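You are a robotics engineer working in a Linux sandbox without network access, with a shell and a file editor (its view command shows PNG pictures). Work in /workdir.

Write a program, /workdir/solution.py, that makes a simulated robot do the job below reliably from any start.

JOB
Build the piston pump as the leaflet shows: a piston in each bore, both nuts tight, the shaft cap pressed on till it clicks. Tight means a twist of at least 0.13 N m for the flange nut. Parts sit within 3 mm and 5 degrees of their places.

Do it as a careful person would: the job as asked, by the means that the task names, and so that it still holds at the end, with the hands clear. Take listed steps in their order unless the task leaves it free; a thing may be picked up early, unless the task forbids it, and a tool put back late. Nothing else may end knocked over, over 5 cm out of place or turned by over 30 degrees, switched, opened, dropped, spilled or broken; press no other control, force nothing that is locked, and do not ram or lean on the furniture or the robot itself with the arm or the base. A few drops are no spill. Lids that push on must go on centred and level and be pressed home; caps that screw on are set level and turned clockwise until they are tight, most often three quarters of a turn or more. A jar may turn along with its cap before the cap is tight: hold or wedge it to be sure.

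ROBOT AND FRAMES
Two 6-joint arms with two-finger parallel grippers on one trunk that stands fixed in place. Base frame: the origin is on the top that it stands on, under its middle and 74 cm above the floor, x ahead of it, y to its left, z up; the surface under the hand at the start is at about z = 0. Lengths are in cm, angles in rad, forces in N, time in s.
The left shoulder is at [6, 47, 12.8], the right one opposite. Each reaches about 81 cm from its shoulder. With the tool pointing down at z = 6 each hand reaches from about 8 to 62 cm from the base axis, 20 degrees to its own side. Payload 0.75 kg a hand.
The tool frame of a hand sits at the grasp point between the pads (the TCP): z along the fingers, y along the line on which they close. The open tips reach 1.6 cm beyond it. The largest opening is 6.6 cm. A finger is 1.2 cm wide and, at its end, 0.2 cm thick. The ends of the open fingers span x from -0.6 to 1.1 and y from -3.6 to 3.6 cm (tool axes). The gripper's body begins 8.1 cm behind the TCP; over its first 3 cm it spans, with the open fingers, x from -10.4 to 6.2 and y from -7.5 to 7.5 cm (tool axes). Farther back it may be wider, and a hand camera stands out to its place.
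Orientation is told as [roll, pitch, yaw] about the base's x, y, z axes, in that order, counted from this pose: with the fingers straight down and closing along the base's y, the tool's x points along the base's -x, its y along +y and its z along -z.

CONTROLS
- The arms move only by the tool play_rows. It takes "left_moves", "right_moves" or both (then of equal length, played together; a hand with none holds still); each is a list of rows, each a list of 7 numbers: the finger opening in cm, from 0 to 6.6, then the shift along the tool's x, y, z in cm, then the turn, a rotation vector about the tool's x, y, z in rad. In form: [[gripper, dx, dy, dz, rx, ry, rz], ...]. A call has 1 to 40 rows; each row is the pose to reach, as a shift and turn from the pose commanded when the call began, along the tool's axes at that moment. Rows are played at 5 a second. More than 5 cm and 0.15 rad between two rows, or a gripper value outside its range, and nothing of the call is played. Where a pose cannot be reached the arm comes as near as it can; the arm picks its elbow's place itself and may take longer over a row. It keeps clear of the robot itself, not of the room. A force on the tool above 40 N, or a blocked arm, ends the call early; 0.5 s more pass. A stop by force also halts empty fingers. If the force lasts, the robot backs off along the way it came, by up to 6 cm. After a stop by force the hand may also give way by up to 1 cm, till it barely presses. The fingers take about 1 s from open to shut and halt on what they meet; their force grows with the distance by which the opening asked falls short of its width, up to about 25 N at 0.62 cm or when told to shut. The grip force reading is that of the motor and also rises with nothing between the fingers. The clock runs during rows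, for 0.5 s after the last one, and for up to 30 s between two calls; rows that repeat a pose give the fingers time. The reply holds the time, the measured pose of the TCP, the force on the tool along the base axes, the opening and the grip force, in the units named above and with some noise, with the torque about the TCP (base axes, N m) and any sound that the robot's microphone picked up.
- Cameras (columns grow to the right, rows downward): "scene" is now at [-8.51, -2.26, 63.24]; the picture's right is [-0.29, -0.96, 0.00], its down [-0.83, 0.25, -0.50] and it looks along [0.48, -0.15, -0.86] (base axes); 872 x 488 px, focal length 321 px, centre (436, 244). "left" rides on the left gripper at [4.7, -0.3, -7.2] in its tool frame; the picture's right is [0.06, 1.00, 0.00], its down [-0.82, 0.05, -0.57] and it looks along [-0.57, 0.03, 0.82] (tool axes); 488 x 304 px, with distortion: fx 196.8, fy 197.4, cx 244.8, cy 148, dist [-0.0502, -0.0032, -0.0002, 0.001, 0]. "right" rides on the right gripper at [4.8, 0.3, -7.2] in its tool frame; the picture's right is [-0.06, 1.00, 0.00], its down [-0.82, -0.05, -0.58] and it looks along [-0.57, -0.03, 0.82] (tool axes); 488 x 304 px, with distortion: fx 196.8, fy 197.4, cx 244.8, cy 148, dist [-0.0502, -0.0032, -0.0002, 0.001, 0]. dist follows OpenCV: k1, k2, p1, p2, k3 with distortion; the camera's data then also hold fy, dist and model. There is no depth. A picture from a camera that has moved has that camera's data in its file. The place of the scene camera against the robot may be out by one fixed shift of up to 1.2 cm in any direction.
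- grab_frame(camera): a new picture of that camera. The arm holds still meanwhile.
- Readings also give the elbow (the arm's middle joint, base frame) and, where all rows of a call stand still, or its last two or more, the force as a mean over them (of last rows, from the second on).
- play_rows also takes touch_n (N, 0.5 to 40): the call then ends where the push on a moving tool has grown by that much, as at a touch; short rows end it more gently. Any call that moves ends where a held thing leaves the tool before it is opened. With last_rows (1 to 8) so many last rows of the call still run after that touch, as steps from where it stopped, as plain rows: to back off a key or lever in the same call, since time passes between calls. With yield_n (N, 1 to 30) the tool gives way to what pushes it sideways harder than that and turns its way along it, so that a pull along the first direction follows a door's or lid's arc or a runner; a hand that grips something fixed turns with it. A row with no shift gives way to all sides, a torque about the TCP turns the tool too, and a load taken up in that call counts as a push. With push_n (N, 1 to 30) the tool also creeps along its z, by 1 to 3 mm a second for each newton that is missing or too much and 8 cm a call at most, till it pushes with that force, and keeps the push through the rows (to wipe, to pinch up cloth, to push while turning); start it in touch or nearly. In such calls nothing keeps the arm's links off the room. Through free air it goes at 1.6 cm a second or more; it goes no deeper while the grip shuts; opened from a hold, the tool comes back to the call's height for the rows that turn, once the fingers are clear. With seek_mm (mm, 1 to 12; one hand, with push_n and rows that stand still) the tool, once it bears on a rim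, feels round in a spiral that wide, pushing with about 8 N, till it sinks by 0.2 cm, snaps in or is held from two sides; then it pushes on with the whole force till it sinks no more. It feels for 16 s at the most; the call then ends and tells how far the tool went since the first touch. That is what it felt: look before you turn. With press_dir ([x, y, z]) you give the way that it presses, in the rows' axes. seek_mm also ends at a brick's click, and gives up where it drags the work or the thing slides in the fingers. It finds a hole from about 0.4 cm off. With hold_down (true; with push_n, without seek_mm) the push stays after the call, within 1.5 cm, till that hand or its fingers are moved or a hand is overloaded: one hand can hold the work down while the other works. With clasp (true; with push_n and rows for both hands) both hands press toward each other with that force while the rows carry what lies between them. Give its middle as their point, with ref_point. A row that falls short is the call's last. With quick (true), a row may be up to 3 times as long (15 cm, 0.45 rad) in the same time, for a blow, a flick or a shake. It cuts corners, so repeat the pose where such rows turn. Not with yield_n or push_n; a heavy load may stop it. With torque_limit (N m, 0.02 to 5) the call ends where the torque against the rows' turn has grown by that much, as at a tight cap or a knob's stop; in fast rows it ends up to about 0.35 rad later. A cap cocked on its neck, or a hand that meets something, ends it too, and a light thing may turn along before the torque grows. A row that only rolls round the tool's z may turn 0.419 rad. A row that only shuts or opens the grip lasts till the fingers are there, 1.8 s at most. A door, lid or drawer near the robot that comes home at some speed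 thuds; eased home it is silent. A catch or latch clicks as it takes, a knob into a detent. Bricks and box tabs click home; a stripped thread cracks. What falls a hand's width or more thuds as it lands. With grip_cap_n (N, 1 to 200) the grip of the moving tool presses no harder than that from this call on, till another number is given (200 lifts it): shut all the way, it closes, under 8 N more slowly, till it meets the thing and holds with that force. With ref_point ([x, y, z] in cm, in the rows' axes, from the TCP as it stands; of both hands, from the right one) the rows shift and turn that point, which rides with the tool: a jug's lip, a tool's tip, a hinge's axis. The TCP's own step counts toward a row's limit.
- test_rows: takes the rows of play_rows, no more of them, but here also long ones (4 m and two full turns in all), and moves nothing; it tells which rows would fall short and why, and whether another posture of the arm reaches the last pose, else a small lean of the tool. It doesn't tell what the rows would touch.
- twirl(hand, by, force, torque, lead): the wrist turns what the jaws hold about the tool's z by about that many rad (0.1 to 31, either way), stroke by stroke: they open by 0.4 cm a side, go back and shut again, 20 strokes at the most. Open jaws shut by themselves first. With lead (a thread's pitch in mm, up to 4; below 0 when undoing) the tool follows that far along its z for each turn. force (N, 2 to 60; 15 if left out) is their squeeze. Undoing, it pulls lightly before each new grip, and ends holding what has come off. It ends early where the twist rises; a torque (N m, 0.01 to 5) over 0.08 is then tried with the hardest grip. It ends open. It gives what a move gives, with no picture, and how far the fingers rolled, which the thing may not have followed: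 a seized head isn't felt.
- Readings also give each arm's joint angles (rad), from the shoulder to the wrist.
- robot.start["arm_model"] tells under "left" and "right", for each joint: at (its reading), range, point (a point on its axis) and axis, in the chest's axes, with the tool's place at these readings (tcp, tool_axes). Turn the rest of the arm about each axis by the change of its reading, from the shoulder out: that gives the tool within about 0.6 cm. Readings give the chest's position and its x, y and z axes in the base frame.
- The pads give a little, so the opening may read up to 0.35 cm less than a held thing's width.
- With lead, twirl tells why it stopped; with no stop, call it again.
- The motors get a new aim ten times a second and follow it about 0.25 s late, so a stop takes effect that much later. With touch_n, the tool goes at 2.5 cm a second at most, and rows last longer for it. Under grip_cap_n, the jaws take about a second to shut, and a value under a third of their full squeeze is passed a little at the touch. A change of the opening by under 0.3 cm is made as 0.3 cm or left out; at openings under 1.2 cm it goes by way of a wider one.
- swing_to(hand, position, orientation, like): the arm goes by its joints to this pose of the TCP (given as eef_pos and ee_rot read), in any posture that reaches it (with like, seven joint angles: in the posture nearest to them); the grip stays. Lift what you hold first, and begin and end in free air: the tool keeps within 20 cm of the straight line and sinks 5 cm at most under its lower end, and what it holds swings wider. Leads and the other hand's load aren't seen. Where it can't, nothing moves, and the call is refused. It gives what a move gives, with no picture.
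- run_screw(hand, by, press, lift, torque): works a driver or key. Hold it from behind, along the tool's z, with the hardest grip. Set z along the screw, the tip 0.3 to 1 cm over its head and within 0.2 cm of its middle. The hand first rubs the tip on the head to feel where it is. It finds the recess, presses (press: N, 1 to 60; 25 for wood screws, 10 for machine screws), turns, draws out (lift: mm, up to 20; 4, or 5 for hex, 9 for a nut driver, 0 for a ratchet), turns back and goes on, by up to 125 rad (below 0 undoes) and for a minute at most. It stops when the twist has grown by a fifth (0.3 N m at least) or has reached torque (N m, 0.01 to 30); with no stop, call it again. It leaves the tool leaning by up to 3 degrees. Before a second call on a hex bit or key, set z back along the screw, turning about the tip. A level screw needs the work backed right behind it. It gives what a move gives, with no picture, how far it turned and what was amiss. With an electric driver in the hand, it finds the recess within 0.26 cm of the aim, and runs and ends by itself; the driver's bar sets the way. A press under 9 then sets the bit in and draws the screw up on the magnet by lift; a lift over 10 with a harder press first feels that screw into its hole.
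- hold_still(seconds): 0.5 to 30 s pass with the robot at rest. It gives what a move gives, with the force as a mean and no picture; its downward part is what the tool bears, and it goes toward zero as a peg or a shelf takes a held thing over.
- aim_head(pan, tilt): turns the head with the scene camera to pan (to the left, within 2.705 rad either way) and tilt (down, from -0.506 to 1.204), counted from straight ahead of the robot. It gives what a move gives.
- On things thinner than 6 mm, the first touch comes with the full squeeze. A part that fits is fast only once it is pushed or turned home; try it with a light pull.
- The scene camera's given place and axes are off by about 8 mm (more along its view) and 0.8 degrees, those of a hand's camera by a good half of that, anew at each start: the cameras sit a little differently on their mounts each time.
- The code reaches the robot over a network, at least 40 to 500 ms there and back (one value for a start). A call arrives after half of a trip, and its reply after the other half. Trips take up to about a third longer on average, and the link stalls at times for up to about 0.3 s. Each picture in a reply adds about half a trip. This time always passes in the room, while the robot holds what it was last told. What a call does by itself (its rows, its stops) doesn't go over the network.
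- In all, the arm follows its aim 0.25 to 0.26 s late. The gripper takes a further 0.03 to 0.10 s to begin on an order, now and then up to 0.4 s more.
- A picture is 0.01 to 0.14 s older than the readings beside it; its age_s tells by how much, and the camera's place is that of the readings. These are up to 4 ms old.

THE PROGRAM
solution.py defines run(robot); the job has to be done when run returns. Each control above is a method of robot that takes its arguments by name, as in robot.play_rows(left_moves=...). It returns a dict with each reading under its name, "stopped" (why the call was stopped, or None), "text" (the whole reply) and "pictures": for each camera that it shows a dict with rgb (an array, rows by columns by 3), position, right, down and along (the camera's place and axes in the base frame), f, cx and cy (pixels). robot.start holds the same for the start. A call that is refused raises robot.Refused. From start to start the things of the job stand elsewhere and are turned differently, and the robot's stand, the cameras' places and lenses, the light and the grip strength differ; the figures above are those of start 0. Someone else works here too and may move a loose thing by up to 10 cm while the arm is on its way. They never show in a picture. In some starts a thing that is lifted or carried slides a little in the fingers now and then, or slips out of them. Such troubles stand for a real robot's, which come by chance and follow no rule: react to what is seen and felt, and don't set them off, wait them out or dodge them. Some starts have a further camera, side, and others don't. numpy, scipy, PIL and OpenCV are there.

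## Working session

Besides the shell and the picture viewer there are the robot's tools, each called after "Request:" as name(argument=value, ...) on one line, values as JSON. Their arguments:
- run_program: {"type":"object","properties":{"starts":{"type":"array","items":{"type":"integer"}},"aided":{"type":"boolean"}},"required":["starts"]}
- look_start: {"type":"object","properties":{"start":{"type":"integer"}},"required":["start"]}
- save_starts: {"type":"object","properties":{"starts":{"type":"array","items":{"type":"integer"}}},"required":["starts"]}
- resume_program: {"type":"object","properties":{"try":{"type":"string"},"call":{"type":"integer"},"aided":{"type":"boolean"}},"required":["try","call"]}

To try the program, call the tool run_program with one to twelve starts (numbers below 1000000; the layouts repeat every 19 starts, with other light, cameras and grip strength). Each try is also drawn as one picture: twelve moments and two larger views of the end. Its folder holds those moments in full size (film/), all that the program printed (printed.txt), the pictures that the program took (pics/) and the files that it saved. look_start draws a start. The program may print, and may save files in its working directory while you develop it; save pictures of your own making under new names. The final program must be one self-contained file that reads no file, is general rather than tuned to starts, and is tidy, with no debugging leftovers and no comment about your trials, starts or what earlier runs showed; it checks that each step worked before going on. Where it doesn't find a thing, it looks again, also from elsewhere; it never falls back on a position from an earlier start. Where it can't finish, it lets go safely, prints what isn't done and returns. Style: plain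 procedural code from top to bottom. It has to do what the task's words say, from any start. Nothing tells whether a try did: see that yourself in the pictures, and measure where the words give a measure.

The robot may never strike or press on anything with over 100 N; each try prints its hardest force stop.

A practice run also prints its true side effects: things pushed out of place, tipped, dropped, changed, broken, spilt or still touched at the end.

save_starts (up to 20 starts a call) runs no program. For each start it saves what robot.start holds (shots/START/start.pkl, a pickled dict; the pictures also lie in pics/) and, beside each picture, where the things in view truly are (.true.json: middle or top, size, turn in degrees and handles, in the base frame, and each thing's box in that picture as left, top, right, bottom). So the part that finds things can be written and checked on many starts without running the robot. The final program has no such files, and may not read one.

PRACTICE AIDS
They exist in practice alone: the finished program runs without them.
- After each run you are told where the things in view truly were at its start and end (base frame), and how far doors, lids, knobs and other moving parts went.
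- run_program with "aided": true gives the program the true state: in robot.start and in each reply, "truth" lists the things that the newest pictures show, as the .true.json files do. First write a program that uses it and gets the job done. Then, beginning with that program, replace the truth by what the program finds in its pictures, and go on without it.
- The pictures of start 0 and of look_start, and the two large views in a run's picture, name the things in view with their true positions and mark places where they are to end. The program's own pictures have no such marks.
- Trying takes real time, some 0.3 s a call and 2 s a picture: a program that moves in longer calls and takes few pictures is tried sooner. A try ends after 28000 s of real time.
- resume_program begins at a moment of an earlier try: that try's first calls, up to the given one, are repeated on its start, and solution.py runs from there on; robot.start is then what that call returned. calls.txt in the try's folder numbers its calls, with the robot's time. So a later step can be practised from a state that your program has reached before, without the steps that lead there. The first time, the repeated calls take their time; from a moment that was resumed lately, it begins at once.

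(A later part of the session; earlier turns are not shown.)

```bash
cd /workdir/dev; cat src/g_work.py
```

```text
# ---------------------------------------------------------------- taking and putting

IN_GRIP = np.array([0.05, 0.03, 0.06, 0.012, 0.03, 0.015])
SAGGED = (0.03, 0.03, 0.6, 0.005, 0.005, 0.005)
SLIPPED = (0.3, 0.03, 0.5, 0.02, 0.2, 0.06)
IN_PLACE = np.array([0.05, 0.05, 0.03, 0.008, 0.008, 0.03])
ASKEW = (0.25, 0.25, 0.4, 0.08, 0.08, 0.1)
PLAY = {'shaft': (0.5, 0.5, 1, 2.5, 2.5, 1), 'piston': (1.5, 1.5, 2, 8, 8, 0.1), 'nut': (1, 1, 2, 3, 3, 3)}
# How far a part is pushed past what stops it. A harder push would turn the thin plates in the fingers.
OVERSHOOT = {'valve plate': 0.7, 'thrust plate': 0.7, 'piston': 1.15, 'bearing': 2.6, 'cap': 2.0}
SOCKETS = {'piston rack': 1.8, 'shaft rack': 2.8}
# Where to aim, try after try, ahead and aside of a seat: the camera tells least well how far ahead a part is.
RETRIES = ((0, 0), (-0.1, 0), (0.1, 0), (0, 0.1), (0, -0.1), (-0.2, 0), (0.2, 0))
# A place for a part: what carries it, its pose on that, the height over it at which it meets the first rim, and the
# height at which it is let go if it is then pressed or screwed home.
Seat = namedtuple('Seat', 'carrier pose gate release', defaults=[0])


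def resting_pose(name):
    pose = pose_of(name)
    return pose if lean_of(pose) > 0.12 else levelled(pose)


def seat_pose(seat):
    return levelled(pose_of(seat.carrier)) @ seat.pose


def off_seat(name, seat):
    return inv(seat.pose) @ relative(name, seat.carrier)[0]


def on_pump(name):
    return name in BODIES and BODIES[name]['parent'] in ('base', 'barrel')


def refit_round(view, seat):
    """Fits what carries a seat, and on the pump also the parts that guide the next ones."""
    if seat.carrier in RACKS:
        track(view, seat.carrier, NUDGED)
    else:
        guides = 'retainer' if on_pump('retainer') else 'collar', 'barrel', 'shaft', 'housing'
        for name in ('base', *filter(on_pump, guides)):
            fit(view, name, 0.5)


def loosen_pump():
    for name in filter(on_pump, ('retainer', 'barrel', 'shaft')):
        loosen(name, IN_PLACE * (0.5, 0.5, 0, 0.5, 0.5, 2 if name == 'retainer' else 0.5))


def check_place(hand, name):
    """Makes sure that a part still stands where it was seen."""
    view, parent = look(hand), BODIES[name]['parent']
    fit(view, hand + ' fingers')
    if parent in RACKS and visible_edges(view, parent)[1] > 0.2 and not track(view, parent, NUDGED):
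        raise Mishap(parent)
    if not track(view, name, NUDGED * (0.4 if parent else 1)):
        raise Mishap(name)


def check_hold(name, share, seat=None):
    """Sees how a part sits in the fingers, and where it is against its seat."""
    view, pose = look(BODIES[name]['parent']), pose_of(name)
    if seat:
        refit_round(view, seat)
    pads = inv(BODIES[name]['pose']) @ frame(TIP - (0, 0, part_of(name).depth))
    loosen(name, about(pads, IN_GRIP * share))
    return track(view, name, about(inv(pose) @ frame(pose[:3, 3]), SAGGED), about(pads, SLIPPED))


def take(name, hand, grip):
    arm, part = ARMS[hand], part_of(name)

    def above(height):
        return raised(resting_pose(name) @ grip, height)
    clear = 1.3 if is_lying(pose_of(name)) else part.height - part.pinch + part.depth
    arm['opening'] = part.opening
    # A tilted hand has to stand back to see the part.
    height, pointing = max(clear + 3.2, SAFE_HEIGHT - moved(above(0), TIP)[2]), above(0)[:3, 2]
    back = max(0, height / -pointing[2] - 4 / (norm(pointing[:2]) + 1e-6)) * (above(0)[2, 0] < 0)
    travel(hand, frame(pointing * (-back, -back, 0)) @ above(height))
    check_place(hand, name)
    if back:
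        travel(hand, above(clear + 3.2))
    use_trim(hand, 'take', BODIES[name]['parent'] or name)
    dive(hand, above(clear + 1.0), TIP)
    check_place(hand, name)
    line_up(hand, above(0.08), TIP, 0.11, max(2.2, clear + 1))
    set_grip(hand, 0)
    if abs(arm['width'] + 0.1 - part.width) > 0.33:
        raise Mishap(name)
    held = inv(pose_of(hand)) @ pose_of(name)
    place_body(name, hand, frame((0, -moved(held, np.array([0, 0, part.pinch]))[1], 0)) @ held, np.zeros(6))
    arm['held'] = name
    STATE['stock'].discard(name)
    if strain(name, hand, pose_of(hand)) > 2.5:
        heave(hand)
    else:
        slide(hand, raised(pose_of(hand), 4.0), 1.0)
    check_hold(name, 1)


def aim(name, seat, height):
    """The tool's pose that holds a part this high over its seat, in line with what guides it there."""
    pose = raised(seat_pose(seat), height)
    if seat.carrier == 'barrel' and on_pump('shaft'):
        shaft = pose_of('shaft')
        pose[:2, 3] = (shaft[:3, 3] + shaft[:3, 2] * min(10.8, pose[2, 3] - shaft[2, 3]))[:2]
    elif seat.carrier == 'barrel' and name == 'retainer':
        pose[:2, 3] = pose_of('collar')[:2, 3]
    elif seat.carrier == 'barrel' and kind_of(name) == 'piston':
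        holes = moved(pose_of('retainer'), np.array([(*polar(BORE_CIRCLE, k * TURN / 7), 0.4) for k in range(7)]))
        pose[:2, 3] += 0.7 * (holes[norm(holes - pose[:3, 3], axis=1).argmin()] - pose[:3, 3])[:2]
    return pose @ inv(BODIES[name]['pose'])


def foot_of(name):
    return BODIES[name]['pose'][:3, 3]


def retainer_tilt(name):
    """The retainer rocks on its collar under the lightest touch, so its tilt tells when a piston bears on it."""
    view, cov = look(BODIES[name]['parent']), STATE['cov'].copy()
    x, y = relative(name, 'retainer')[0][:2, 3]
    pivot = upright(yaw=np.arctan2(y, x)) @ upright(1.49)
    loosen('retainer', about(pivot, (0.04, 0.04, 0.005, 0.02, 0.1, 0.03)))
    found = best_fit(view, 'retainer')
    STATE['cov'] = cov
    if found['merit'] < 0.4:
        return 1.0
    return twist(inv(relative('retainer', view['camera'])[0] @ pivot) @ found['pose'] @ pivot)[4]


def stand_piston(name, seat):
    """Sets a piston's foot into the mouth of its hole. The arm's own creep does the last millimetres."""
    hand, goal = BODIES[name]['parent'], aim(name, seat, seat.release)
    outward = np.array([*polar(0.2, bearing_from(hand, goal[:3, 3])), 1])
    line_up(hand, frame(0.3 * outward) @ goal, foot_of(name), 0.055)
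    for _ in range(10):
        height = -miss(hand, goal, foot_of(name))[2]
        if height < -0.06 or height < 0.14 and retainer_tilt(name) > 0.03:
            break
        wait(np.clip((height - 0.1) * 20, 1, 4))


def has_entered(name, seat, lean):
    """Whether a part is on its seat, or far enough in to be pressed or screwed home."""
    off = off_seat(name, seat)
    return norm(off[:2, 3]) < 0.4 and off[2, 3] < max(seat.release + 0.33, seat.gate - 0.55 if seat.release else 0) and lean_of(off) < lean


def insert(name, seat):
    """Lines a part up over the first rim on its way, dives through it and goes on down."""
    hand, bottom, gripped = BODIES[name]['parent'], max(seat.release, 0.1), BODIES[name]['pose']
    # The arm gives way forward under load. That frees a ring that was aimed short, and jams one that went too far.
    short = 0 if kind_of(name) == 'piston' else 0.035
    for attempt, (ahead, aside) in enumerate(RETRIES):
        offset = frame(about_z(bearing_from(hand, pose_of(name)[:3, 3])) @ (ahead - short, aside, 0))
        line_up(hand, offset @ aim(name, seat, seat.gate + 0.3), foot_of(name), 0.07 if seat.gate else 0.3)
        dive(hand, offset @ aim(name, seat, max(seat.gate - 0.6, bottom - 0.05)), foot_of(name), learn=False)
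        if off_seat(name, seat)[2, 3] > bottom + 0.1 and name == 'retainer':
            sway(hand, 0.16)
        elif off_seat(name, seat)[2, 3] > bottom + 0.1:
            overshoot = OVERSHOOT.get(kind_of(name), 1.2) * (1 + 0.08 * attempt)
            push_down(hand, offset @ aim(name, seat, bottom), foot_of(name), overshoot)
        sure = check_hold(name, 0.5) or off_seat(name, seat)[2, 3] < bottom + 0.2
        if sure and has_entered(name, seat, 0.15):
            return
        slide(hand, raised(pose_of(hand), seat.gate + 1.2 - off_seat(name, seat)[2, 3]), 1.0)
        if not ARMS[hand]['in step']:
            get_in_step(hand)
        loosen_pump()
        if not check_hold(name, 1, seat) or lean_of(inv(gripped) @ BODIES[name]['pose']) > 0.3:
            break
    raise Mishap(name)


def let_go(hand, opening, rise):
    ARMS[hand]['held'] = None
    set_grip(hand, opening)
    slide(hand, raised(pose_of(hand), rise), 1.0)


def headroom(name, seat):
    """How high over its seat a part has to come in: the housing passes over the whole shaft."""
    return 12.4 if name == 'housing' and seat.carrier else seat.gate


def check_rest(hand, name, seat):
    """Sees how a part has come to rest."""
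    view = look(hand)
    if seat.carrier:
        fit(view, 'base' if on_pump(name) else seat.carrier, 0.5)
    seen = track(view, name, ASKEW)
    refit_round(view, seat)
    return seen and off_seat(name, seat)[2, 3] > -0.5


def put(name, seat):
    hand, entry = BODIES[name]['parent'], headroom(name, seat)
    travel(hand, aim(name, seat, entry + 3.0))
    check_hold(name, 0.25, seat)
    use_trim(hand, 'put', kind_of(name), seat.carrier)
    dive(hand, aim(name, seat, entry + 0.9), foot_of(name))
    check_hold(name, 0 if kind_of(name) == 'piston' else 0.25, seat)
    if entry > seat.gate:
        lower(hand, aim(name, seat, seat.gate + 1.0), 0.6)
        check_hold(name, 0.25, seat)
    if kind_of(name) == 'piston' and seat.release > seat.gate - 0.5:
        stand_piston(name, seat)
    else:
        insert(name, seat)
    height = max(seat.release, off_seat(name, seat)[2, 3] - 0.15) if seat.release else 0
    doubt = IN_PLACE * PLAY.get(kind_of(name), 1) if seat.carrier else (0.3, 0.3, 0.02, 0.002, 0.002, 0.05)
    place_body(name, seat.carrier, raised(seat.pose, height), doubt)
    part = part_of(name)
    let_go(hand, part.opening, part.height - part.pinch + 3)
    loosen_pump()
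    seen = seat.release or check_rest(hand, name, seat)
    if entry - height > 4.5:
        slide(hand, raised(pose_of(hand), entry - height - 2), 1.0)
    if not seen:
        raise Mishap(name)


def carry(name, seat):
    """Takes a part to a seat with one hand, if one can reach both. Tells whether it could."""
    cost, hand, grip, turn = plan_move(name, resting_pose(name), seat)
    if cost < np.inf:
        take(name, hand, grip)
        put(name, seat._replace(pose=seat.pose @ turn))
    return cost < np.inf


def free_spots(name):
    """Poses on the table with room round them. Those that are roomy and near to both arms come first."""
    solids, corners, spots = obstacles([name])[1:], corners_of(name)[::3], []
    for position in grid(np.arange(14, 57, 3), np.arange(-42, 43, 3), (0,)):
        for yaw in (0, TURN / 4) if part_of(name).symmetry == 2 else (0,):
            spot = upright(*position, yaw)
            room = clearance(moved(spot, corners), solids)
            if norm(position) > 20 and room > 1.5:
                spots.append((max(range_from(hand, position) for hand in HANDS) - 4 * room, spot))
    return [spot for _, spot in sorted(spots, key=lambda spot: spot[0])]


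def hand_over(name, seat):
    """Stands a part on the table, at the place from which it is taken on to its seat most easily. Tells whether it could."""
    ways = []
    for spot in free_spots(name):
        cost = plan_move(name, resting_pose(name), Seat(None, spot, 0))[0]
        cost += plan_move(name, spot, seat)[0] if cost < np.inf else 0
        ways += [(cost, spot)] if cost < np.inf else []
        if len(ways) == 6:
            break
    return bool(ways) and carry(name, Seat(None, min(ways, key=lambda way: way[0])[1], 0))


def stand_up(name, seat):
    """Stands a part up that has toppled: a slim one in its socket, any other on the table.
    Where it lies too awkwardly for that, it is first laid down in the open."""
    rack, source = rack_of(name), pose_of(name)
    if kind_of(name) not in SLIM and hand_over(name, seat):
        lose(name)
    elif kind_of(name) not in SLIM or rack not in BODIES or not carry(name, Seat(rack, vacancies(name)[0], SOCKETS[rack])):
        tools = [[source @ grip_on(name, source, spin, tilt)] for spin in SPINS for tilt in (-1.9, -1.6, -1.3, 1.3, 1.6, 1.9)]
        hand, (tool,) = easiest(tools, 4, part_of(name).opening, [name])
        take(name, hand, inv(source) @ tool)
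        recover(name)


def set_down(hand):
    """Sets what a hand holds on the table, as upright as the arm can hold it."""
    name, here = ARMS[hand]['held'], pose_of(hand)[:3, 3]
    solids, points = obstacles([name]), np.vstack([hull_points(ARMS[hand]['width'] + 1), held_points(hand)])
    tools = [tool_pose(spot[:3, 3], bearing_from(hand, spot[:3, 3]), tilt)
             for spot in free_spots(name)[::2] for tilt in (*FAR_TILTS, -0.3, -0.6, -0.8)]
    tools = [raised(tool, 0.1 - moved(tool, points)[:, 2].min()) for tool in tools]
    tool = min(tools, key=lambda tool: awkwardness(hand, tool, 3, points, solids) + 0.03 * norm(tool[:3, 3] - here)
               + 6 * lean_of(tool @ BODIES[name]['pose']))
    travel(hand, raised(tool, 4))
    use_trim(hand, 'set down')
    push_down(hand, tool, TIP, 0.7)


def recover(name):
    """Gets the hand clear after a mishap, and forgets the thing that it happened to."""
    hand = STATE['busy']
    if ARMS[hand]['held'] and not has_let_slip(hand):
        try:
            set_down(hand)
        except Mishap:
            pass
    lose(name)
    if name in STATE['stock'] and rack_of(name):
        STATE['stock'].discard(name)
        lose(rack_of(name))
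    let_go(hand, max(ARMS[hand]['opening'], min(OPEN, ARMS[hand]['width'] + 1.2)), 4.0)
    loosen_pump()


def is_seated(name, seat):
    turned = name in ('valve plate', 'retainer') and abs(wrapped(yaw_of(off_seat(name, seat)), TURN / part_of(name).symmetry)) > 0.08
    return on_pump(name) and not turned and has_entered(name, seat, 0.2 if kind_of(name) == 'piston' else 0.09)


def install(name, seat):
    """Brings a part to its seat, from wherever it is or gets to."""
    for _ in range(10):
        try:
            if name not in BODIES:
                find(name, seat)
            if is_seated(name, seat):
                return
            if is_lying(pose_of(name)):
                stand_up(name, seat)
            elif not carry(name, seat) and not hand_over(name, seat):
                raise Stuck(f'the {name} is out of reach')
        except Mishap as mishap:
            recover(mishap.args[0])
    raise Stuck(f'the {name} does not stay in place')
```

```bash
cd /workdir/dev; cat src/h_special.py src/i_main.py; cat harness.py; cat lib.py; cat tr.sh pw.py r9.py mk.sh
```

```text
# ---------------------------------------------------------------- pistons, nuts and cap

STROKE = TURN / 6
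DROP_PER_STROKE = 0.025
TIGHT = 0.21
ROLL = np.eye(6)[5]


def tops_of(names):
    return np.array([moved(pose_of(name), np.array([0, 0, part_of(name).height])) for name in names])


def check_seats(hand, seats):
    """Sees how high each of these parts stands in its seat."""
    view = look(hand)
    for name, seat in seats.items():
        if not find_on_seat(view, name, seat):
            raise Mishap(name)


def press(seats, beyond):
    """Presses one or two parts with the fingertips until they are home or this far beyond. Tells whether they are home."""
    names = list(seats)
    seat, tops = seats[names[0]], tops_of(names)
    home = seat_pose(seat)[2, 3] + part_of(names[0]).height
    middle, across = tops.mean(0), tops[-1] - tops[0]
    headings = np.arctan2(across[1], across[0]) + TURN / 4 + np.arange(0, TURN, TURN / (2 if len(names) == 2 else 16))
    opening = 2.3 if 'bearing' in seats else max(0.3, norm(across) - 0.25)
    hand, (tool, _) = easiest([[tool_pose((*middle[:2], z + 0.4), heading, tilt) @ frame(-TIP) for z in (middle[2], home)]
                               for heading in headings for tilt in TILTS], 3.2, opening, names)
    tips = TIP + (0.4 * (lean_of(tool @ POINTING_DOWN) > 0.1), 0, 0.1)

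    def over(points, height):
        pose = tool.copy()
        pose[:3, 3] = (*points.mean(0)[:2], points[:, 2].max() + height) - tool[:3, :3] @ tips
        return pose
    ARMS[hand]['opening'] = opening
    travel(hand, over(tops, 3.4))
    check_seats(hand, seats)
    if not all(is_seated(name, seats[name]) for name in names):
        return False
    use_trim(hand, 'press', kind_of(names[0]))
    dive(hand, over(tops_of(names), 1.3), tips)
    refit_round(look(hand), seat)
    line_up(hand, over(tops_of(names), 0.5), tips, 0.1)
    homes = np.array(places_of(names)) if kind_of(names[0]) == 'piston' else tops_of(names)
    homes[:, 2] = home - beyond
    left = push_down(hand, over(homes, 0), tips, 4.2) - beyond
    slide(hand, raised(pose_of(hand), tops[:, 2].max() + 3.4 - moved(pose_of(hand), tips)[2]), 1.0)
    loosen_pump()
    check_seats(hand, seats)
    return all(off_seat(name, seats[name])[2, 3] < (0.6 if left < 0.2 else 0.25) for name in names)


def press_in(seats, clicks=0):
    """Brings one or two push-fit parts into their seats and presses them home, with as many clicks as they should give."""
    clicks += STATE['clicks']
    for _ in range(6):
        for name, seat in seats.items():
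            install(name, seat)
        try:
            if press(seats, 0.6 * (STATE['clicks'] < clicks)) and STATE['clicks'] >= clicks:
                break
        except Mishap as mishap:
            recover(mishap.args[0])
    else:
        raise Stuck(f'the {name} does not go home')
    for name, seat in seats.items():
        place_body(name, seat.carrier, seat.pose, IN_PLACE * PLAY['shaft'])


def fit_pistons(numbers):
    """The loose retainer tips if one piston is pushed into it alone. So the first two are stood on opposite holes and
    pressed in together; they then hold the retainer for the others."""
    release = 4.0 if len(numbers) == 2 else 1.8
    press_in({f'piston {number + 1}': Seat('barrel', upright(*polar(BORE_CIRCLE, number * TURN / 7), 1.1), 4.3, release)
              for number in numbers})


def is_tight(hand, end):
    """Turns on in small steps until the twist stays high, or the nut's corners begin to force the jaws apart."""
    arm, twists, width = ARMS[hand], [0, 0], part_of('nut').width
    while arm['command'][5] < end + 0.3:
        reply = send(hand, [arm['command'] + 0.03 * ROLL] * 2)
        twists.append(abs(np.dot(reply[hand + '_wrist_torque'], pose_of(hand)[:3, 2])))
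        width = min(width, arm['width'])
        if min(twists[-3:]) > TIGHT or arm['width'] > width + 0.045:
            return np.mean(twists[-3:]) > 0.16
        if len(twists) > 6 and np.mean(twists[-4:]) < 0.09:
            break
    return False


def run_nut(name, hand, first, angle):
    """Screws the gripped nut down by rolling the wrist to and fro, and tells whether it got tight."""
    arm, tips = ARMS[hand], TIP * (0, 0, 1)
    lag = np.array([0, 0, -0.2])

    def stroke_start():
        q = motor_angles(hand, frame(lag) @ raised(pose_of('base') @ first, BODIES[name]['pose'][2, 3]))
        return q + (leads(hand, q)[1] + arm['trim']['angles']) * (1 - ROLL)
    start = stroke_start()
    send(hand, [start + angle * ROLL])
    for _ in range(45):
        low = BODIES[name]['pose'][2, 3] < 5.4
        angles = np.linspace(angle, STROKE, 2 + int((STROKE - angle) / (0.1 if low else 0.22)))[1:]
        reply = send(hand, [start + turned * ROLL for turned in angles], torque_limit=0.13)
        if reply['stopped'] and is_tight(hand, start[5] + STROKE):
            return True
        if reply['stopped'] or abs(arm['width'] + 0.05 - part_of(name).width) > 0.2:
            return False
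        BODIES[name]['pose'][2, 3] = max(5.2, BODIES[name]['pose'][2, 3] - DROP_PER_STROKE)
        lag = np.clip(lag + 0.4 * miss(hand, raised(pose_of('base') @ first, BODIES[name]['pose'][2, 3]), tips), -0.7, 0.7)
        end, start, angle = arm['command'], stroke_start(), 0
        send(hand, [end, start + STROKE * ROLL, start, start, start], [2.6] * 6)
    return False


def check_nut(hand, name):
    view = look(hand)
    refit_round(view, Seat('base', None, 0))
    loosen(name, (0.03, 0.03, 0.03, 0.005, 0.005, 0.25))
    if not track(view, name, (0.05, 0.05, 0.4, 0.02, 0.02, 0.2)):
        raise Mishap(name)


def tighten(name, side):
    """The fingers have room for a sixth of a turn only, facing the housing and leaning a little away from it."""
    first = tool_pose((side * STUD, 0, 0.4), np.pi * (side > 0), 0.08) @ frame(-TIP * (0, 0, 1), (0, 0, -STROKE / 2))

    def above(height, angle):
        return raised(pose_of('base') @ first, BODIES[name]['pose'][2, 3] + height) @ upright(yaw=angle)
    hand, _ = easiest([[above(0, 0), above(0, STROKE)]], 4.0, 2.6, [name])
    ARMS[hand]['opening'] = 2.8
    travel(hand, above(4.0, STROKE / 2))
    check_nut(hand, name)
    angle = (-yaw_of(BODIES[name]['pose']) + 0.08) % STROKE - 0.08
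    use_trim(hand, 'turn', name)
    dive(hand, above(1.8, angle), TIP)
    line_up(hand, above(0.05, angle), TIP, 0.12)
    set_grip(hand, 0)
    tight = run_nut(name, hand, first, angle)
    BODIES[name]['pose'] = upright(side * STUD, 0, BODIES[name]['pose'][2, 3], yaw_of(relative(hand, 'base')[0]) + STROKE / 2)
    let_go(hand, 2.8, 3.5)
    check_nut(hand, name)
    return tight and BODIES[name]['pose'][2, 3] < 5.6


def fit_nut(name, side):
    for _ in range(6):
        if not on_pump(name):
            install(name, Seat('base', upright(side * STUD, 0, 5.2), 1.8, 0.9))
        try:
            if tighten(name, side):
                return
        except Mishap as mishap:
            recover(mishap.args[0])
    raise Stuck(f'{name} does not get tight')




# ---------------------------------------------------------------- the job

def nearer_stud():
    """The side of the base whose stud is nearer to the nuts."""
    return 1 if 'nut 1' not in BODIES or relative('nut 1', 'base')[0][0, 3] > 0 else -1


def fit_nuts():
    side = nearer_stud()
    fit_nut('nut 1', side)
    fit_nut('nut 2', -side)


STEPS = [
    ('valve plate', install, 'valve plate', Seat('base', upright(z=4.0), 1.6)),
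    ('barrel', install, 'barrel', Seat('base', upright(z=4.6), 1.0)),
    ('collar', install, 'collar', Seat('barrel', upright(z=4.0), 1.0)),
    ('retainer', install, 'retainer', Seat('barrel', upright(z=4.9), 0.5)),
    *[(f'piston in bore {numbers[0] + 1}', fit_pistons, numbers) for numbers in ((0, 3), (5,), (1,), (4,), (6,), (2,))],
    ('shaft', press_in, {'shaft': Seat('barrel', upright(z=1.0), 4.4, 0.1)}),
    ('thrust plate', install, 'thrust plate', Seat('barrel', upright(z=5.85), 5.95)),
    ('bearing', press_in, {'bearing': Seat('barrel', upright(z=6.4), 5.4, 4.3)}),
    ('housing', install, 'housing', Seat('base', upright(z=4.0), 7.0)),
    ('nuts', fit_nuts),
    ('cap', press_in, {'cap': Seat('barrel', upright(z=10.25), 1.55, 0.25)}, 1),
]


def clear_hands():
    """Sets down what is still held and takes both hands away from the work."""
    for arm in ARMS.values():
        if arm['held']:
            recover(arm['held'])
    if STATE['busy']:
        park(STATE['busy'])


def run(robot):
    begin(robot)
    done = 0
    try:
        look_round()
        for _, action, *arguments in STEPS:
            action(*arguments)
            done += 1
    except (Stuck, robot.Refused) as trouble:
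        print(f'Stopped, because {trouble}. Not done:', ', '.join(step[0] for step in STEPS[done:]))
    try:
        clear_hands()
    except (Stuck, Mishap, robot.Refused) as trouble:
        print('The hands could not be cleared:', trouble)


# ---- dev harness
import pickle as _pk, time as _time, traceback as _tb, types as _ty
np.set_printoptions(precision=2,suppress=True,linewidth=220)
_LOG=[]; _OFFSET=[0]; _OUT=[]; _V=[1]; _VIEW=[]; _CK={}; _EV=[]
def _N(): return len(_LOG)-1+_OFFSET[0]
def _p(*a): _OUT.append(' '.join(str(x) for x in a))
def _ev(*a): _p('!!',*a); _EV.append('%d '%_N()+' '.join(str(x) for x in a))
def _wrap(robot):
    w=_ty.SimpleNamespace(start=robot.start,Refused=robot.Refused); _LOG.append(('start',{},robot.start))
    def mk(n):
        def f(**kw):
            _flush()
            try: r=getattr(robot,n)(**kw)
            except robot.Refused as e:
                _LOG.append((n,kw,str(e))); _ev('REFUSED',n,e); raise
            _LOG.append((n,kw,r)); STATE['reply']=r if 't' in r else STATE.get('reply')
            if r.get('stopped'): (_p if 'torque' in r['stopped'] else _ev)('STOPPED',_N(),r['stopped'][:90])
            for l in r.get('text','').split('\n'):
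                if any(k in l for k in ('ound','heard','short','could not','click')): _ev('TEXT',l[:100])
            return r
        return f
    for n in('play_rows','test_rows','grab_frame','twirl','swing_to','hold_still','aim_head'): setattr(w,n,mk(n))
    return w
def _dump(): return _pk.dumps((ARMS,BODIES,{k:v for k,v in STATE.items() if k not in('robot','views','reply')}))
def _t(): return (STATE.get('reply') or {}).get('t')
def ck(tag):
    _CK[tag]=(_N(),_dump()); _p('== checkpoint',tag,'call',_N(),'t',_t(),'cpu %.0f'%_time.process_time())
def restore(robot,blob):
    a,b,s=_pk.loads(blob); ARMS.update(a); BODIES.update(b); STATE.update(s); STATE['robot']=robot
    for k,v in dict(clicks=0,leads=[],last_seen={},stock={n for n in BODIES if BODIES[n]['parent'] in RACKS}).items(): STATE.setdefault(k,v)
    for h,a in ARMS.items():
        a.setdefault('in step',True)
        q=joints_for(h,read_tool(robot.start,h))
        if np.abs(q-a['q']).max()>0.012: _ev('DESYNC',h,q-a['q']); a['command']=a['command']+q-a['q']; a['q']=q; a['in step']=False
def _step(k,label,action):
    def w(*args):
        _p('STEP',k,label); STATE['label']=label
        try: action(*args)
        except Exception as e: _ev('FAIL',label,repr(e),[(f.name,f.lineno) for f in _tb.extract_tb(e.__traceback__) if f.name[0]!='_' and f.name not in('f','run','main','w')][-5:]); ck('fail'); raise
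        ck('s%d'%k)
    return w
STEPS[:]=[(s[0],_step(k,s[0],s[1]),*s[2:]) for k,s in enumerate(STEPS)]
def steps(first=0,last=99):
    for label,action,*args in STEPS[first:last+1]: action(*args)
whole=run
def run(robot):
    try: main(_wrap(robot)); _ev('END OK')
    except Exception as e: _ev('EXC',STATE.get('label'),repr(e),[(f.name,f.lineno) for f in _tb.extract_tb(e.__traceback__) if f.name[0]!='_' and f.name not in('f','run','main','w')][-5:])
    finally:
        _flush(); ck('end'); _pk.dump(_LOG,open('log.pkl','wb')); _pk.dump(_CK,open('ck.pkl','wb')); open('trace.txt','w').write('\n'.join(_OUT)+'\n')
        print('\n'.join(e[:230] for e in _EV[-7:]))
def _debug():
    g=globals()
    def hook(name,after=None,before=None):
        fn=g[name]
        def w(*a,**k):
            pre=before(*a,**k) if before else None
            r=fn(*a,**k)
            if after: after(r,pre,*a,**k)
            return r
        g[name]=w
    def rad(hand,goal,pt): return (about_z(bearing_from(hand,goal[:3,3])).T@-miss(hand,goal,pt)*10).round(1)
    def bf(f,p0,view,name,search=None):
        if 'pose' in f: _p('    fit %-12s %.2f/%.2f'%(name,f['merit'],f['share']),twist(inv(p0)@f['pose']))
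        if _VIEW and _VIEW[0] is view: _VIEW[2].append(name)
    hook('best_fit',bf,lambda view,name,search=None:relative(name,view['camera'])[0])
    hook('dive',lambda r,_,hand,goal,pt,*a,**k:_p('    dive',_N(),rad(hand,goal,pt),'rot',(twist(goal@inv(pose_of(hand)))[3:]*1e3).round(0),'n',ARMS[hand]['trim']['dives'],'trim',(ARMS[hand]['trim']['angles']*1e3).round(0)))
    def lk(v,_,hand): _VIEW[:]=[v,_N(),[]]; _p('  look',_N(),hand)
    hook('look',lk)
    hook('set_grip',lambda r,_,hand,o:_p('  grip',_N(),o,'-> width',r[hand+'_width'],'force',r[hand+'_grasp_force']))
    hook('travel',lambda r,_,hand,tool:_p('  travel',_N(),hand,tool[:3,3],'miss',miss(hand,tool,TIP),'t',_t()))
    hook('lower',lambda r,_,hand,goal,s:_p('    lower',_N(),pose_of(hand)[:3,3],'lag',rad(hand,goal,TIP),r[hand+'_force']))
    hook('push_down',lambda r,_,hand,goal,pt,o:_p('  pushed',_N(),'left %.2f'%r,rad(hand,goal,pt)))
    hook('take',None,lambda name,hand,grip:_p('TAKE',name,hand,'tilt %.2f'%np.arccos(-grip[2,2]),pose_of(name)[:3,3]))
    hook('put',lambda r,_,name,seat:_p('  rests',name,twist(off_seat(name,seat))),lambda name,seat:_p('PUT',name,seat.carrier,twist(seat.pose)))
    hook('check_hold',lambda r,_,name,*a:_p('  hold',r,twist(POINTING_DOWN@BODIES[name]['pose'])))
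    hook('retainer_tilt',lambda r,_,name:_p('    tilt %.3f'%r))
    hook('press',lambda r,_,*a:_p('  pressed',r),lambda seats,b:_p('PRESS',list(seats)))
    hook('find_on_seat',lambda r,_,view,name,seat:_p('  onseat',name,r,twist(off_seat(name,seat)) if r else ''))
    hook('evidence',lambda r,_,view:_p('    fit ev %.0f'%r))
    hook('look_at',None,lambda point,height,turn=0:_p('  LOOK AT',point,height,turn))
    hook('slide',lambda r,_,hand,goal,s=0:_p('    slide',_N(),pose_of(hand)[:3,3]))
    hook('check_nut',lambda r,_,hand,name:_p('  nut',twist(BODIES[name]['pose'])))
    hook('recover',None,lambda name:(_ev('MISHAP',name,[f.name for f in _tb.extract_tb(__import__('sys').exc_info()[2]) if f.name not in('w','f')][-3:],pose_of(name)[:3,3] if name in BODIES else ''),ck('mishap%d'%_N())))
    hook('look_round',lambda *a:(_p('  SURVEY',[(n,twist(pose_of(n))[[0,1,5]]) for n in (*LANDMARKS,'leaflet') if n in BODIES]),ck('survey')))
    hook('lose',None,lambda name:_p('    fit LOSE',name))
    hook('find',lambda r,_,name,*a:_ev('FOUND',name,BODIES[name]['parent'],twist(pose_of(name))))
    hook('hand_over',None,lambda name,seat:_p('HAND OVER',name))
    hook('tighten',lambda r,_,*a:_p('  TIGHT',r))
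    def sd(r,_,hand,cmds,openings=(),**o):
        import sys
        if sys._getframe(2).f_code.co_name in('run_nut','is_tight') and not len(openings): _p('    S',_N(),pose_of(hand)[:3,3],'q6 %.3f'%ARMS[hand]['q'][5],((ARMS[hand]['command']-ARMS[hand]['q'])*1000).round().astype(int),r[hand+'_wrist_torque'][2],r[hand+'_force'],r[hand+'_width'],r['t'])
    hook('send',sd)
def _flush():
    if _V and _VIEW:
        view,n,names=_VIEW; _VIEW.clear(); S=2
        im=cv2.resize(np.clip(view['image'],0,255).astype(np.uint8),None,fx=S,fy=S,interpolation=cv2.INTER_CUBIC)[...,::-1].copy()
        col=((255,0,255),(0,255,255),(0,255,0),(0,0,255),(255,255,0))
        for k,nm in enumerate(dict.fromkeys(names)):
            if nm not in BODIES: continue
            e,_=visible_edges(view,nm)
            for u in project(view,moved(inv(pose_of(view['camera']))@pose_of(nm),e[:,:3])): cv2.circle(im,tuple(np.round(((u+.5)*S-.5)*16).astype(int).tolist()),12,col[k%5],-1,cv2.LINE_AA,4)
        cv2.imwrite('o%03d.jpg'%n,im,[1,88])
_debug()
import glob,pickle,types,sys,time,json
exec(compile(''.join(open(f).read() for f in sorted(glob.glob('/workdir/dev/src/*.py'))),'src','exec'))
np.set_printoptions(precision=3,suppress=True,linewidth=220)
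def overlay(view,names,S=3,col=((255,0,255),(0,255,255),(0,255,0),(0,0,255),(255,255,0))):
    im=cv2.resize(np.clip(view['image'],0,255).astype(np.uint8),None,fx=S,fy=S,interpolation=cv2.INTER_CUBIC)[...,::-1].copy()
    for k,n in enumerate(names):
        e,_=visible_edges(view,n)
        for u in project(view,moved(inv(pose_of(view['camera']))@pose_of(n),e[:,:3])): cv2.circle(im,tuple(np.round(((u+.5)*S-.5)*16).astype(int).tolist()),int(5*S+2),col[k%len(col)],-1,cv2.LINE_AA,4)
    return im
def sheet(ims,cols,f):
    ims=ims+[0*ims[0]]*(-len(ims)%cols); cv2.imwrite(f,np.vstack([np.hstack(ims[k:k+cols]) for k in range(0,len(ims),cols)]))
def reset(start):
    ARMS.clear(); BODIES.clear(); STATE.clear(); begin(types.SimpleNamespace(start=start))
_S={}
def states(run):
    if run not in _S: _S.clear(); _S[run]=pickle.load(open('/workdir/runs/%s/states.pkl'%run,'rb'))
    return _S[run]
def st(run,n):
    hand,chain,blob,pic=states(run)[n]; a,b,s=pickle.loads(blob)
    for D,d in((ARMS,a),(BODIES,b),(STATE,s)): D.clear(); D.update(d)
    STATE.setdefault('leads',[]); return view_of(hand,pic)
def crop(view,im,name,size=300,S=3,z=None):
    p=moved(inv(pose_of(view['camera']))@pose_of(name),np.array([0,0,part_of(name).height/2 if z is None else z])); u=(project(view,p)*S).astype(int)
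    im=cv2.copyMakeBorder(im,size,size,size,size,0); u=np.clip(u,0,np.array(im.shape[1::-1])-2*size)+size
    return im[u[1]-size//2:u[1]+size//2,u[0]-size//2:u[0]+size//2].copy()
def label(im,t): cv2.putText(im,t,(3,14),0,0.45,(0,255,255),1); return im
def sup_overlay(view,name,pose,S=6,edges=None):
    e=visible_edges(view,name)[0] if edges is None else edges
    px,nm,_=linearised(view,e,pose); off,cl=nearest_edges(view,px,nm,1.5); w=cl*np.exp(-(off/0.9)**2)
    im=cv2.resize(np.clip(view['image']*1.25,0,255).astype(np.uint8),None,fx=S,fy=S,interpolation=cv2.INTER_CUBIC)[...,::-1].copy()
    for u,x in zip(px,w): cv2.circle(im,tuple(np.round(((u+.5)*S-.5)*16).astype(int).tolist()),30,(255*(1-x),255*x,255*(1-x)),-1,cv2.LINE_AA,4)
    return im
def ckload(run,tag):
    a,b,s=pickle.loads(pickle.load(open('/workdir/runs/%s/ck.pkl'%run,'rb'))[tag][1])
    for D,d in((ARMS,a),(BODIES,b),(STATE,s)): D.clear(); D.update(d)
#!/bin/bash
# tr.sh run first last [nofit]: trace lines between call numbers
python3 - "$@" <<'P'
import sys,re
run,a,b=sys.argv[1],int(sys.argv[2]),int(sys.argv[3]); n=0
for l in open('/workdir/runs/%s/trace.txt'%run):
    m=re.match(r'\s*(look|dive|lower|travel|grip|pushed|S|STOPPED) (\d+)',l)
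    if m: n=int(m[2])
    if a<=n<=b and not(len(sys.argv)>4 and re.match(r'\s*fit (%s)'%('.' if sys.argv[4]=='all' else sys.argv[4]),l)): print(re.sub(r' +',' ',l.rstrip())[:150])
P
def main(robot):
    whole(robot)
def main(robot):
    restore(robot,BLOB); steps(1,3)
#!/bin/bash
cd /workdir/dev; cat src/*.py harness.py "$@" > ../solution.py; python3 -m py_compile ../solution.py
```

```bash
cd /workdir/dev; cat /tmp/redo.log | cut -c1-150; grep -n "STEP\|checkpoint" ../runs/060_start26/trace.txt | tail -8; ./tr.sh 060_start26 380 440 'base|barrel|retainer|ev|left|right|LOSE' | head -120
```

```text
Stopped, because the plate rack was not found. Not done: valve plate, barrel, collar, retainer, piston in bore 1, piston in bore 6, piston in bore 2, 
060_start19 [80] 81 36
Stopped, because the piston 1 was not found. Not done: piston in bore 1, piston in bore 6, piston in bore 2, piston in bore 5, piston in bore 7, pisto
060_start22 [189] 190 74
Stopped, because the shaft does not go home. Not done: shaft, thrust plate, bearing, housing, nuts, cap
060_start26 [487] 488 134
962:STEP 9 piston in bore 3
1072:== checkpoint s9 call 383 t 692.1 cpu 46
1073:STEP 10 shaft
1249:== checkpoint mishap435 call 435 t 772.9 cpu 52
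1358:== checkpoint mishap457 call 457 t 807.4 cpu 57
1421:== checkpoint mishap467 call 467 t 823.1 cpu 60
1509:== checkpoint fail call 486 t 851.4 cpu 63
1512:== checkpoint end call 487 t 856.6 cpu 63
 lower 380 [26.54 -4.18 12.19] lag [ 1. -0.2 8.7] [-2.3, -5.0, 12.2]
 lower 381 [26.54 -4.18 12.19] lag [ 1.1 -0.3 10.9] [0.1, -1.7, 20.5]
 pushed 381 left 0.03 [0.1 0.1 0.3]
 slide 382 [26.47 -4.24 17.27]
 look 383 right
 fit piston 3 0.77/0.53 [ 0.04 0.03 -0.46 -0. 0.01 -0.01]
 fit piston 3 0.44/0.66 [-0.13 0.02 -0.08 -0.02 -0.03 0.02]
 fit piston 3 0.42/0.69 [-0.2 0.02 -0.79 -0.02 -0.03 0.04]
 fit piston 3 0.31/0.72 [ 0.24 -0.03 0.28 -0. 0.01 -0.27]
 fit piston 3 0.41/0.77 [-0.26 0.04 0.11 -0.03 -0.22 -0.22]
 onseat piston 3 True [ 0.02 0.02 -0.46 -0. 0.01 0. ]
 pressed True
== checkpoint s9 call 383 t 692.1 cpu 46
STEP 10 shaft
TAKE shaft right tilt 0.00 [ 9.6 -31.6 1.2]
 travel 384 right [ 9.67 -31.23 16.83] miss [-0.04 -0.15 -0.07] t 696.3
 look 385 right
 fit shaft rack 0.76/0.96 [-0.02 0.03 -0.03 0. 0. -0. ]
 fit shaft rack 0.75/0.96 [-0.03 0.03 -0.04 0. 0. -0. ]
 fit shaft 0.57/0.85 [ 0.06 -0.05 0. -0.01 -0.01 0.02]
 fit shaft 0.57/0.85 [ 0.04 -0.06 -0.04 -0.01 -0.01 0.08]
 dive 386 [-0.4 -0.5 -1.2] rot [-6. -3. -3.] n 3 trim [ 0. -2. 3. 0. -2. -2.]
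 look 387 right
 fit shaft rack 0.73/0.89 [-0. 0.01 0. 0. -0. -0. ]
 fit shaft rack 0.73/0.89 [ 0. 0.01 0.01 0. -0. -0. ]
 fit shaft 0.59/0.85 [ 0.04 -0.01 0. 0. -0.01 -0. ]
 fit shaft 0.59/0.85 [-0.01 -0.04 -0.01 -0. -0. -0.09]
 dive 388 [ 0.2 1.1 -0.8] rot [ 4. 2. -0.] n 4 trim [-3. -3. 3. 1. -1. -6.]
 dive 389 [-0.3 -0.2 -0.3] rot [ 5. -0. -2.] n 5 trim [-3. -4. 4. 2. -2. -5.]
 grip 390 0 -> width 1.5 force 28.0
 slide 391 [ 9.59 -31.46 13.01]
 look 392 right
 fit shaft 0.60/0.90 [ 0.11 0.18 0.01 0.03 -0.02 -0. ]
 fit shaft 0.60/0.90 [ 0.1 0.18 0.01 0.03 -0.02 -0. ]
 fit shaft 0.61/0.90 [-0.13 0.09 0.38 0. 0.06 0.03]
 hold True [-0.48 -0.07 -7.88 0.05 0.02 2.84]
PUT shaft barrel [0. 0. 1. 0. 0. 2.84]
 travel 393 right [28.45 -5.03 20.91] miss [0.05 0.18 0.14] t 713.2
 look 394 right
 fit shaft 0.55/0.89 [-0.01 -0. -0.02 0. -0. 0. ]
 fit shaft 0.57/0.89 [-0.04 -0.01 -0.04 0. -0. 0. ]
 fit shaft 0.57/0.89 [-0.05 -0.01 -0.05 0. -0. 0.01]
 hold True [-0.47 -0.07 -7.9 0.05 0.02 2.84]
 dive 395 [-0.3 -0.4 -1.2] rot [-2. 3. 0.] n 1 trim [ -0. 4. -10. 1. 9. -0.]
 look 396 right
 fit shaft 0.49/0.89 [-0.05 -0.01 -0.01 -0. 0. 0. ]
 fit shaft 0.51/0.89 [-0.24 -0.06 -0.08 -0. 0.01 0. ]
 fit shaft 0.58/0.89 [-0.57 -0.16 0.36 -0.04 0.11 -0.06]
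 hold True [-0.42 -0.07 -7.91 0.05 0.02 2.84]
 dive 397 [1.4 0.6 0.7] rot [-3. -0. -4.] n 2 trim [-0. 3. -7. 0. 9. 1.]
 dive 398 [0.5 0.4 0.3] rot [ 1. -2. -1.] n 3 trim [-0. 2. -5. 0. 7. 2.]
 dive 399 [-0.3 -0. -0. ] rot [ 1. -1. 0.] n 3 trim [-0. 2. -5. 0. 7. 2.]
 lower 400 [28.4 -5.15 16.67] lag [-0.4 0.1 1.3] [2.3, 3.6, 0.6]
 lower 401 [28.46 -5.09 15.76] lag [ 0. -0.1 -0.3] [1.3, 1.9, 1.6]
 lower 402 [28.42 -5.11 14.89] lag [-0.3 0.1 -0.5] [4.1, 7.9, 0.7]
 lower 403 [28.49 -5.06 14.11] lag [ 0.4 -0.2 0.2] [0.2, 1.3, 3.1]
 lower 404 [28.43 -5.06 13.72] lag [0.5 0. 0.9] [4.5, 8.1, 0.2]
 lower 405 [28.47 -5.09 13.52] lag [ 0.7 -0.4 1.4] [4.6, 8.9, 2.3]
 pushed 405 left -0.12 [ 0.5 -0.3 -1.2]
 look 406 right
 fit shaft 0.44/0.62 [ 0.21 -0.04 0.04 0. -0.03 0. ]
 fit shaft 0.46/0.62 [ 0.21 -0.07 0.05 -0. -0.03 -0. ]
 fit shaft 0.51/0.62 [-1.23 -0.24 0.26 -0.03 0.14 -0.03]
 hold True [-0.61 0.03 -7.86 0.09 0.02 2.84]
 grip 407 2.8 -> width 2.82 force 0.0
 slide 408 [28.33 -5.21 19.77]
 rests shaft [ 0. 0. 0.1 -0. 0. -0. ]
PRESS ['shaft']
 travel 409 right [28.6 -4.88 21.65] miss [ 0.12 0.13 -0.02] t 736.9
 look 410 right
 fit shaft 0.81/0.75 [ 0.06 0.04 -0.73 -0.02 0.02 -0.14]
 fit shaft 0.73/0.75 [ 0.04 0.05 -1.43 -0.01 0.02 -0.01]
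 fit shaft 0.65/0.73 [ 0. 0.05 -1.32 -0.01 -0.01 -0.16]
 fit shaft 0.65/0.72 [-0.16 0.03 -0.87 -0. -0.03 -0.35]
 fit shaft 0.60/0.70 [ 0. 0.1 0.29 -0.01 0. -0.01]
 fit shaft 0.61/0.63 [-0.05 0.04 0.01 0.02 -0.22 -0.28]
 onseat shaft True [ 0. 0.09 3.57 -0. 0. -0.01]
 dive 411 [ 0.1 -0.1 0.8] rot [-7. 5. 1.] n 1 trim [ -0. 8. -10. 1. 11. -1.]
 look 412 right
 fit shaft 0.38/0.87 [-0.03 -0.01 0.14 -0. -0.01 -0.09]
 dive 413 [0.3 0.2 0. ] rot [ 2. -0. 1.] n 2 trim [-0. 6. -7. 1. 9. -2.]
 lower 414 [28.52 -4.76 21.34] lag [ 0.4 0.5 -0.9] [4.7, 9.4, 3.6]
 lower 415 [28.62 -4.86 20.44] lag [ 0.2 -0.5 -1. ] [4.8, 9.2, 3.3]
 lower 416 [28.4 -4.72 19.6 ] lag [ 0.3 1.7 -0.4] [4.6, 9.4, 3.0]
 lower 417 [28.78 -4.9 18.8 ] lag [ 0.6 -1.5 -0. ] [4.5, 8.9, 3.2]
 lower 418 [28.39 -4.77 18.19] lag [0.2 1.1 0.4] [4.4, 8.7, 3.8]
 lower 419 [28.54 -4.82 18.2 ] lag [0.4 0.5 2.7] [3.8, 9.0, 5.1]
 lower 420 [28.58 -4.78 18.2 ] lag [1.1 0.4 5. ] [3.1, 3.8, 16.0]
 lower 421 [28.61 -4.77 18.22] lag [1.5 0.2 7.4] [0.4, 0.7, 14.5]
 pushed 421 left 0.06 [ 1.2 -0.3 0.6]
 slide 422 [28.49 -4.9 21.67]
 look 423 right
 fit shaft 0.75/0.75 [-0.02 0.02 -0.7 -0. 0.01 0.49]
 fit shaft 0.58/0.71 [-0.06 -0. -0.8 0.01 -0.02 -0.32]
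 fit shaft 0.62/0.71 [-0.13 0.06 -1.15 0.01 -0.02 -0.04]
 fit shaft 0.42/0.70 [-0. 0. -0.24 0.01 0.01 -0.24]
 fit shaft 0.46/0.57 [ 0.02 -0.01 -0. 0. 0.01 -0.17]
 fit shaft 0.61/0.58 [ 0.06 -0.01 0.04 -0.01 -0.24 0.11]
 onseat shaft True [-0. 0. 2.22 0.01 0. -0.24]
 pressed False
PRESS ['shaft']
 travel 424 right [28.73 -4.57 23.77] miss [-0.01 0.14 -0.01] t 758.7
 look 425 right
 fit shaft 0.71/0.75 [ 0.01 0.1 -1.1 0. 0. 0.35]
 fit shaft 0.62/0.80 [-0.07 0.06 -1.8 -0. 0.01 -0.35]
 fit shaft 0.54/0.85 [-0.12 0.05 -0.52 0.01 -0.04 -0.4 ]
 fit shaft 0.37/0.90 [-0. 0.04 0.15 -0.02 -0. -0.22]
 fit shaft 0.43/0.87 [-0.05 0.05 -0.13 -0.01 -0.01 -0.28]
 fit shaft 0.29/0.87 [ 0.04 0.09 -0. 0.02 -0.02 0.25]
 onseat shaft True [-0.11 0.05 1.12 0.01 -0.04 -0.39]
 dive 426 [0.3 0.2 0. ] rot [ 1. -1. -1.] n 3 trim [-0. 6. -6. 1. 8. -2.]
 look 427 right
 fit shaft 0.51/0.70 [ 0. -0.02 -0.49 0. 0.01 0.04]
 dive 428 [-0. 0.2 0.3] rot [ 1. -1. 0.] n 4 trim [-0. 5. -6. 1. 8. -2.]
 lower 429 [28.4 -4.95 18.58] lag [0.2 0.7 0.6] [4.8, 8.5, 3.7]
 lower 430 [28.54 -5.12 18.22] lag [-0.5 -0.9 1. ] [3.2, 7.2, 2.7]
 lower 431 [28.52 -5.06 18.25] lag [-0.4 -1.4 3.7] [-1.4, -3.9, 7.6]
 lower 432 [28.52 -4.97 18.22] lag [ 0.4 -1. 5.9] [1.6, 1.5, 14.8]
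 lower 433 [28.55 -4.92 18.26] lag [ 1.2 -0.9 8.7] [3.1, 4.0, 18.1]
 pushed 433 left 0.10 [ 1.4 -0.5 1. ]
```

```bash
cd /workdir/dev; cat > g1.py <<'P'
import sys,re,glob
for d in sorted(glob.glob('/workdir/runs/%s_start*'%sys.argv[1])):
    out=[];cur=None
    for l in open(d+'/trace.txt'):
        if l.startswith('PRESS'): cur=[re.sub(r"[\[\]' \n]|iston",'',l[5:])]
        elif cur is not None:
            m=re.match(r'\s*pushed \d+ left (\S+)',l)
            if m: cur.append('L'+m[1])
            m=re.match(r'\s*onseat .* (True|False) (\[.*\])?',l)
            if m: cur.append('z%.2f'%float(m[2].strip('[]').split()[2]) if m[2] else 'none')
            m=re.match(r'\s*pressed (\w+)',l)
            if m or 'MISHAP' in l: cur.append(m[1][0] if m else 'MISHAP'); out.append(' '.join(cur)); cur=None
    print(d[-11:],' | '.join(out))
P
python3 g1.py 060; ls ../runs/060_start26 | grep -v '^o[0-9]' ; cat /tmp/redo.log | cut -c1-100
```

```text
060_start19 
060_start20 p1,p4 z3.75 z3.84 L0.15 none MISHAP | p1,p4 none MISHAP | p1,p4 z-0.25 z-0.01 L-0.22 z1.97 z-0.30 F | p1,p4 z-0.22 z-0.13 L0.15 z-0.41 z-0.34 T | p6 z1.45 L0.16 z-0.16 T | p2 z1.25 L0.14 none MISHAP | p2 z-0.07 L0.16 z-0.22 T | p5 z1.80 L0.15 z-0.31 T | p7 z1.13 L0.17 z-0.15 T | p3 z1.65 L0.14 z-0.10 T | shaft z0.72 L0.16 z-0.51 T | bearing z4.08 L0.20 z0.11 T | cap z-0.02 L0.70 z-0.30 T
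060_start22 
060_start24 p1,p4 z3.46 z3.77 L0.06 z-0.06 z-0.10 T | p6 z1.36 L0.06 z-0.22 T | p2 z0.94 L0.08 z-0.15 T | p5 z1.68 L0.03 z-0.40 T | p7 z1.93 L0.08 z-0.01 T | p3 z1.58 L0.08 z0.09 T | shaft z0.31 L0.09 z0.15 T | bearing z4.69 L0.13 z-0.02 T | cap z-0.03 L0.65 z-0.11 T
060_start25 p1,p4 z3.94 z3.88 L0.02 z-0.38 z-0.14 T | p6 z1.88 L0.02 z-0.24 T | p2 z1.46 L0.01 z-0.21 T | p5 z1.48 L0.04 z-0.19 T | p7 z1.66 L0.02 z-0.01 T | p3 z1.75 L0.04 z-0.16 T | shaft z0.85 L0.06 z0.91 F | shaft z0.95 L0.05 z0.89 F | shaft z0.86 L0.06 z0.90 F | shaft z1.02 L0.02 z1.03 F | shaft z0.98 L0.05 z0.98 F | shaft z0.96 L0.04 z0.99 F
060_start26 p1,p4 z3.60 z4.00 L0.05 z0.01 z-0.45 T | p6 z1.51 L0.06 z-0.51 T | p2 z1.60 L0.03 z-0.34 T | p5 z2.11 L0.03 z0.04 T | p7 z1.67 L0.04 z-0.34 T | p3 z1.50 L0.03 z-0.46 T | shaft z3.57 L0.06 z2.22 F | shaft z1.12 L0.10 none MISHAP | shaft z2.74 L0.06 z1.98 F | shaft none MISHAP | shaft z4.15 F | shaft z1.81 L0.09 z1.99 F
060_start27 p1,p4 z3.53 z3.90 L0.01 z0.11 z-0.23 T | p6 z1.50 L0.01 z-0.10 T | p2 z1.39 L0.02 z-0.23 T | p5 z1.49 L0.02 z-0.21 T | p7 z1.20 L0.06 z-0.17 T | p3 z1.29 L0.02 z-0.16 T | shaft z0.62 L0.04 z2.78 F | shaft z0.40 L0.05 z0.48 T | bearing z4.27 L0.06 z-0.07 T | cap z-0.07 L0.59 z-0.06 T
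060_start37 p1,p4 z3.61 z3.93 L-0.04 z-0.35 z-0.20 T | p6 z1.82 L-0.00 z-0.06 T | p2 z1.98 L0.02 z-0.33 T | p5 z1.58 L-0.06 z-0.59 T | p7 z1.65 L0.01 z-0.18 T | p3 z1.68 L0.01 z0.07 T | shaft z1.16 L0.01 z0.69 F | shaft z1.23 L0.00 z-0.34 T | bearing z3.79 L0.14 z-0.03 T | cap z-0.05 L0.60 z-0.14 T
calls.txt
ck.pkl
film
film.png
log.pkl
pics
printed.txt
solution.py
states.pkl
trace.txt
Stopped, because the plate rack was not found. Not done: valve plate, barrel, collar, retainer, pist
060_start19 [80] 81 36
Stopped, because the piston 1 was not found. Not done: piston in bore 1, piston in bore 6, piston in
060_start22 [189] 190 74
Stopped, because the shaft does not go home. Not done: shaft, thrust plate, bearing, housing, nuts, 
060_start26 [487] 488 134
Stopped, because the shaft does not go home. Not done: shaft, thrust plate, bearing, housing, nuts, 
060_start25 [593] 594 157
060_start20 [894] 895 196
060_start24 [855] 856 182
060_start27 [853] 854 191
060_start37 [854] 855 180
```

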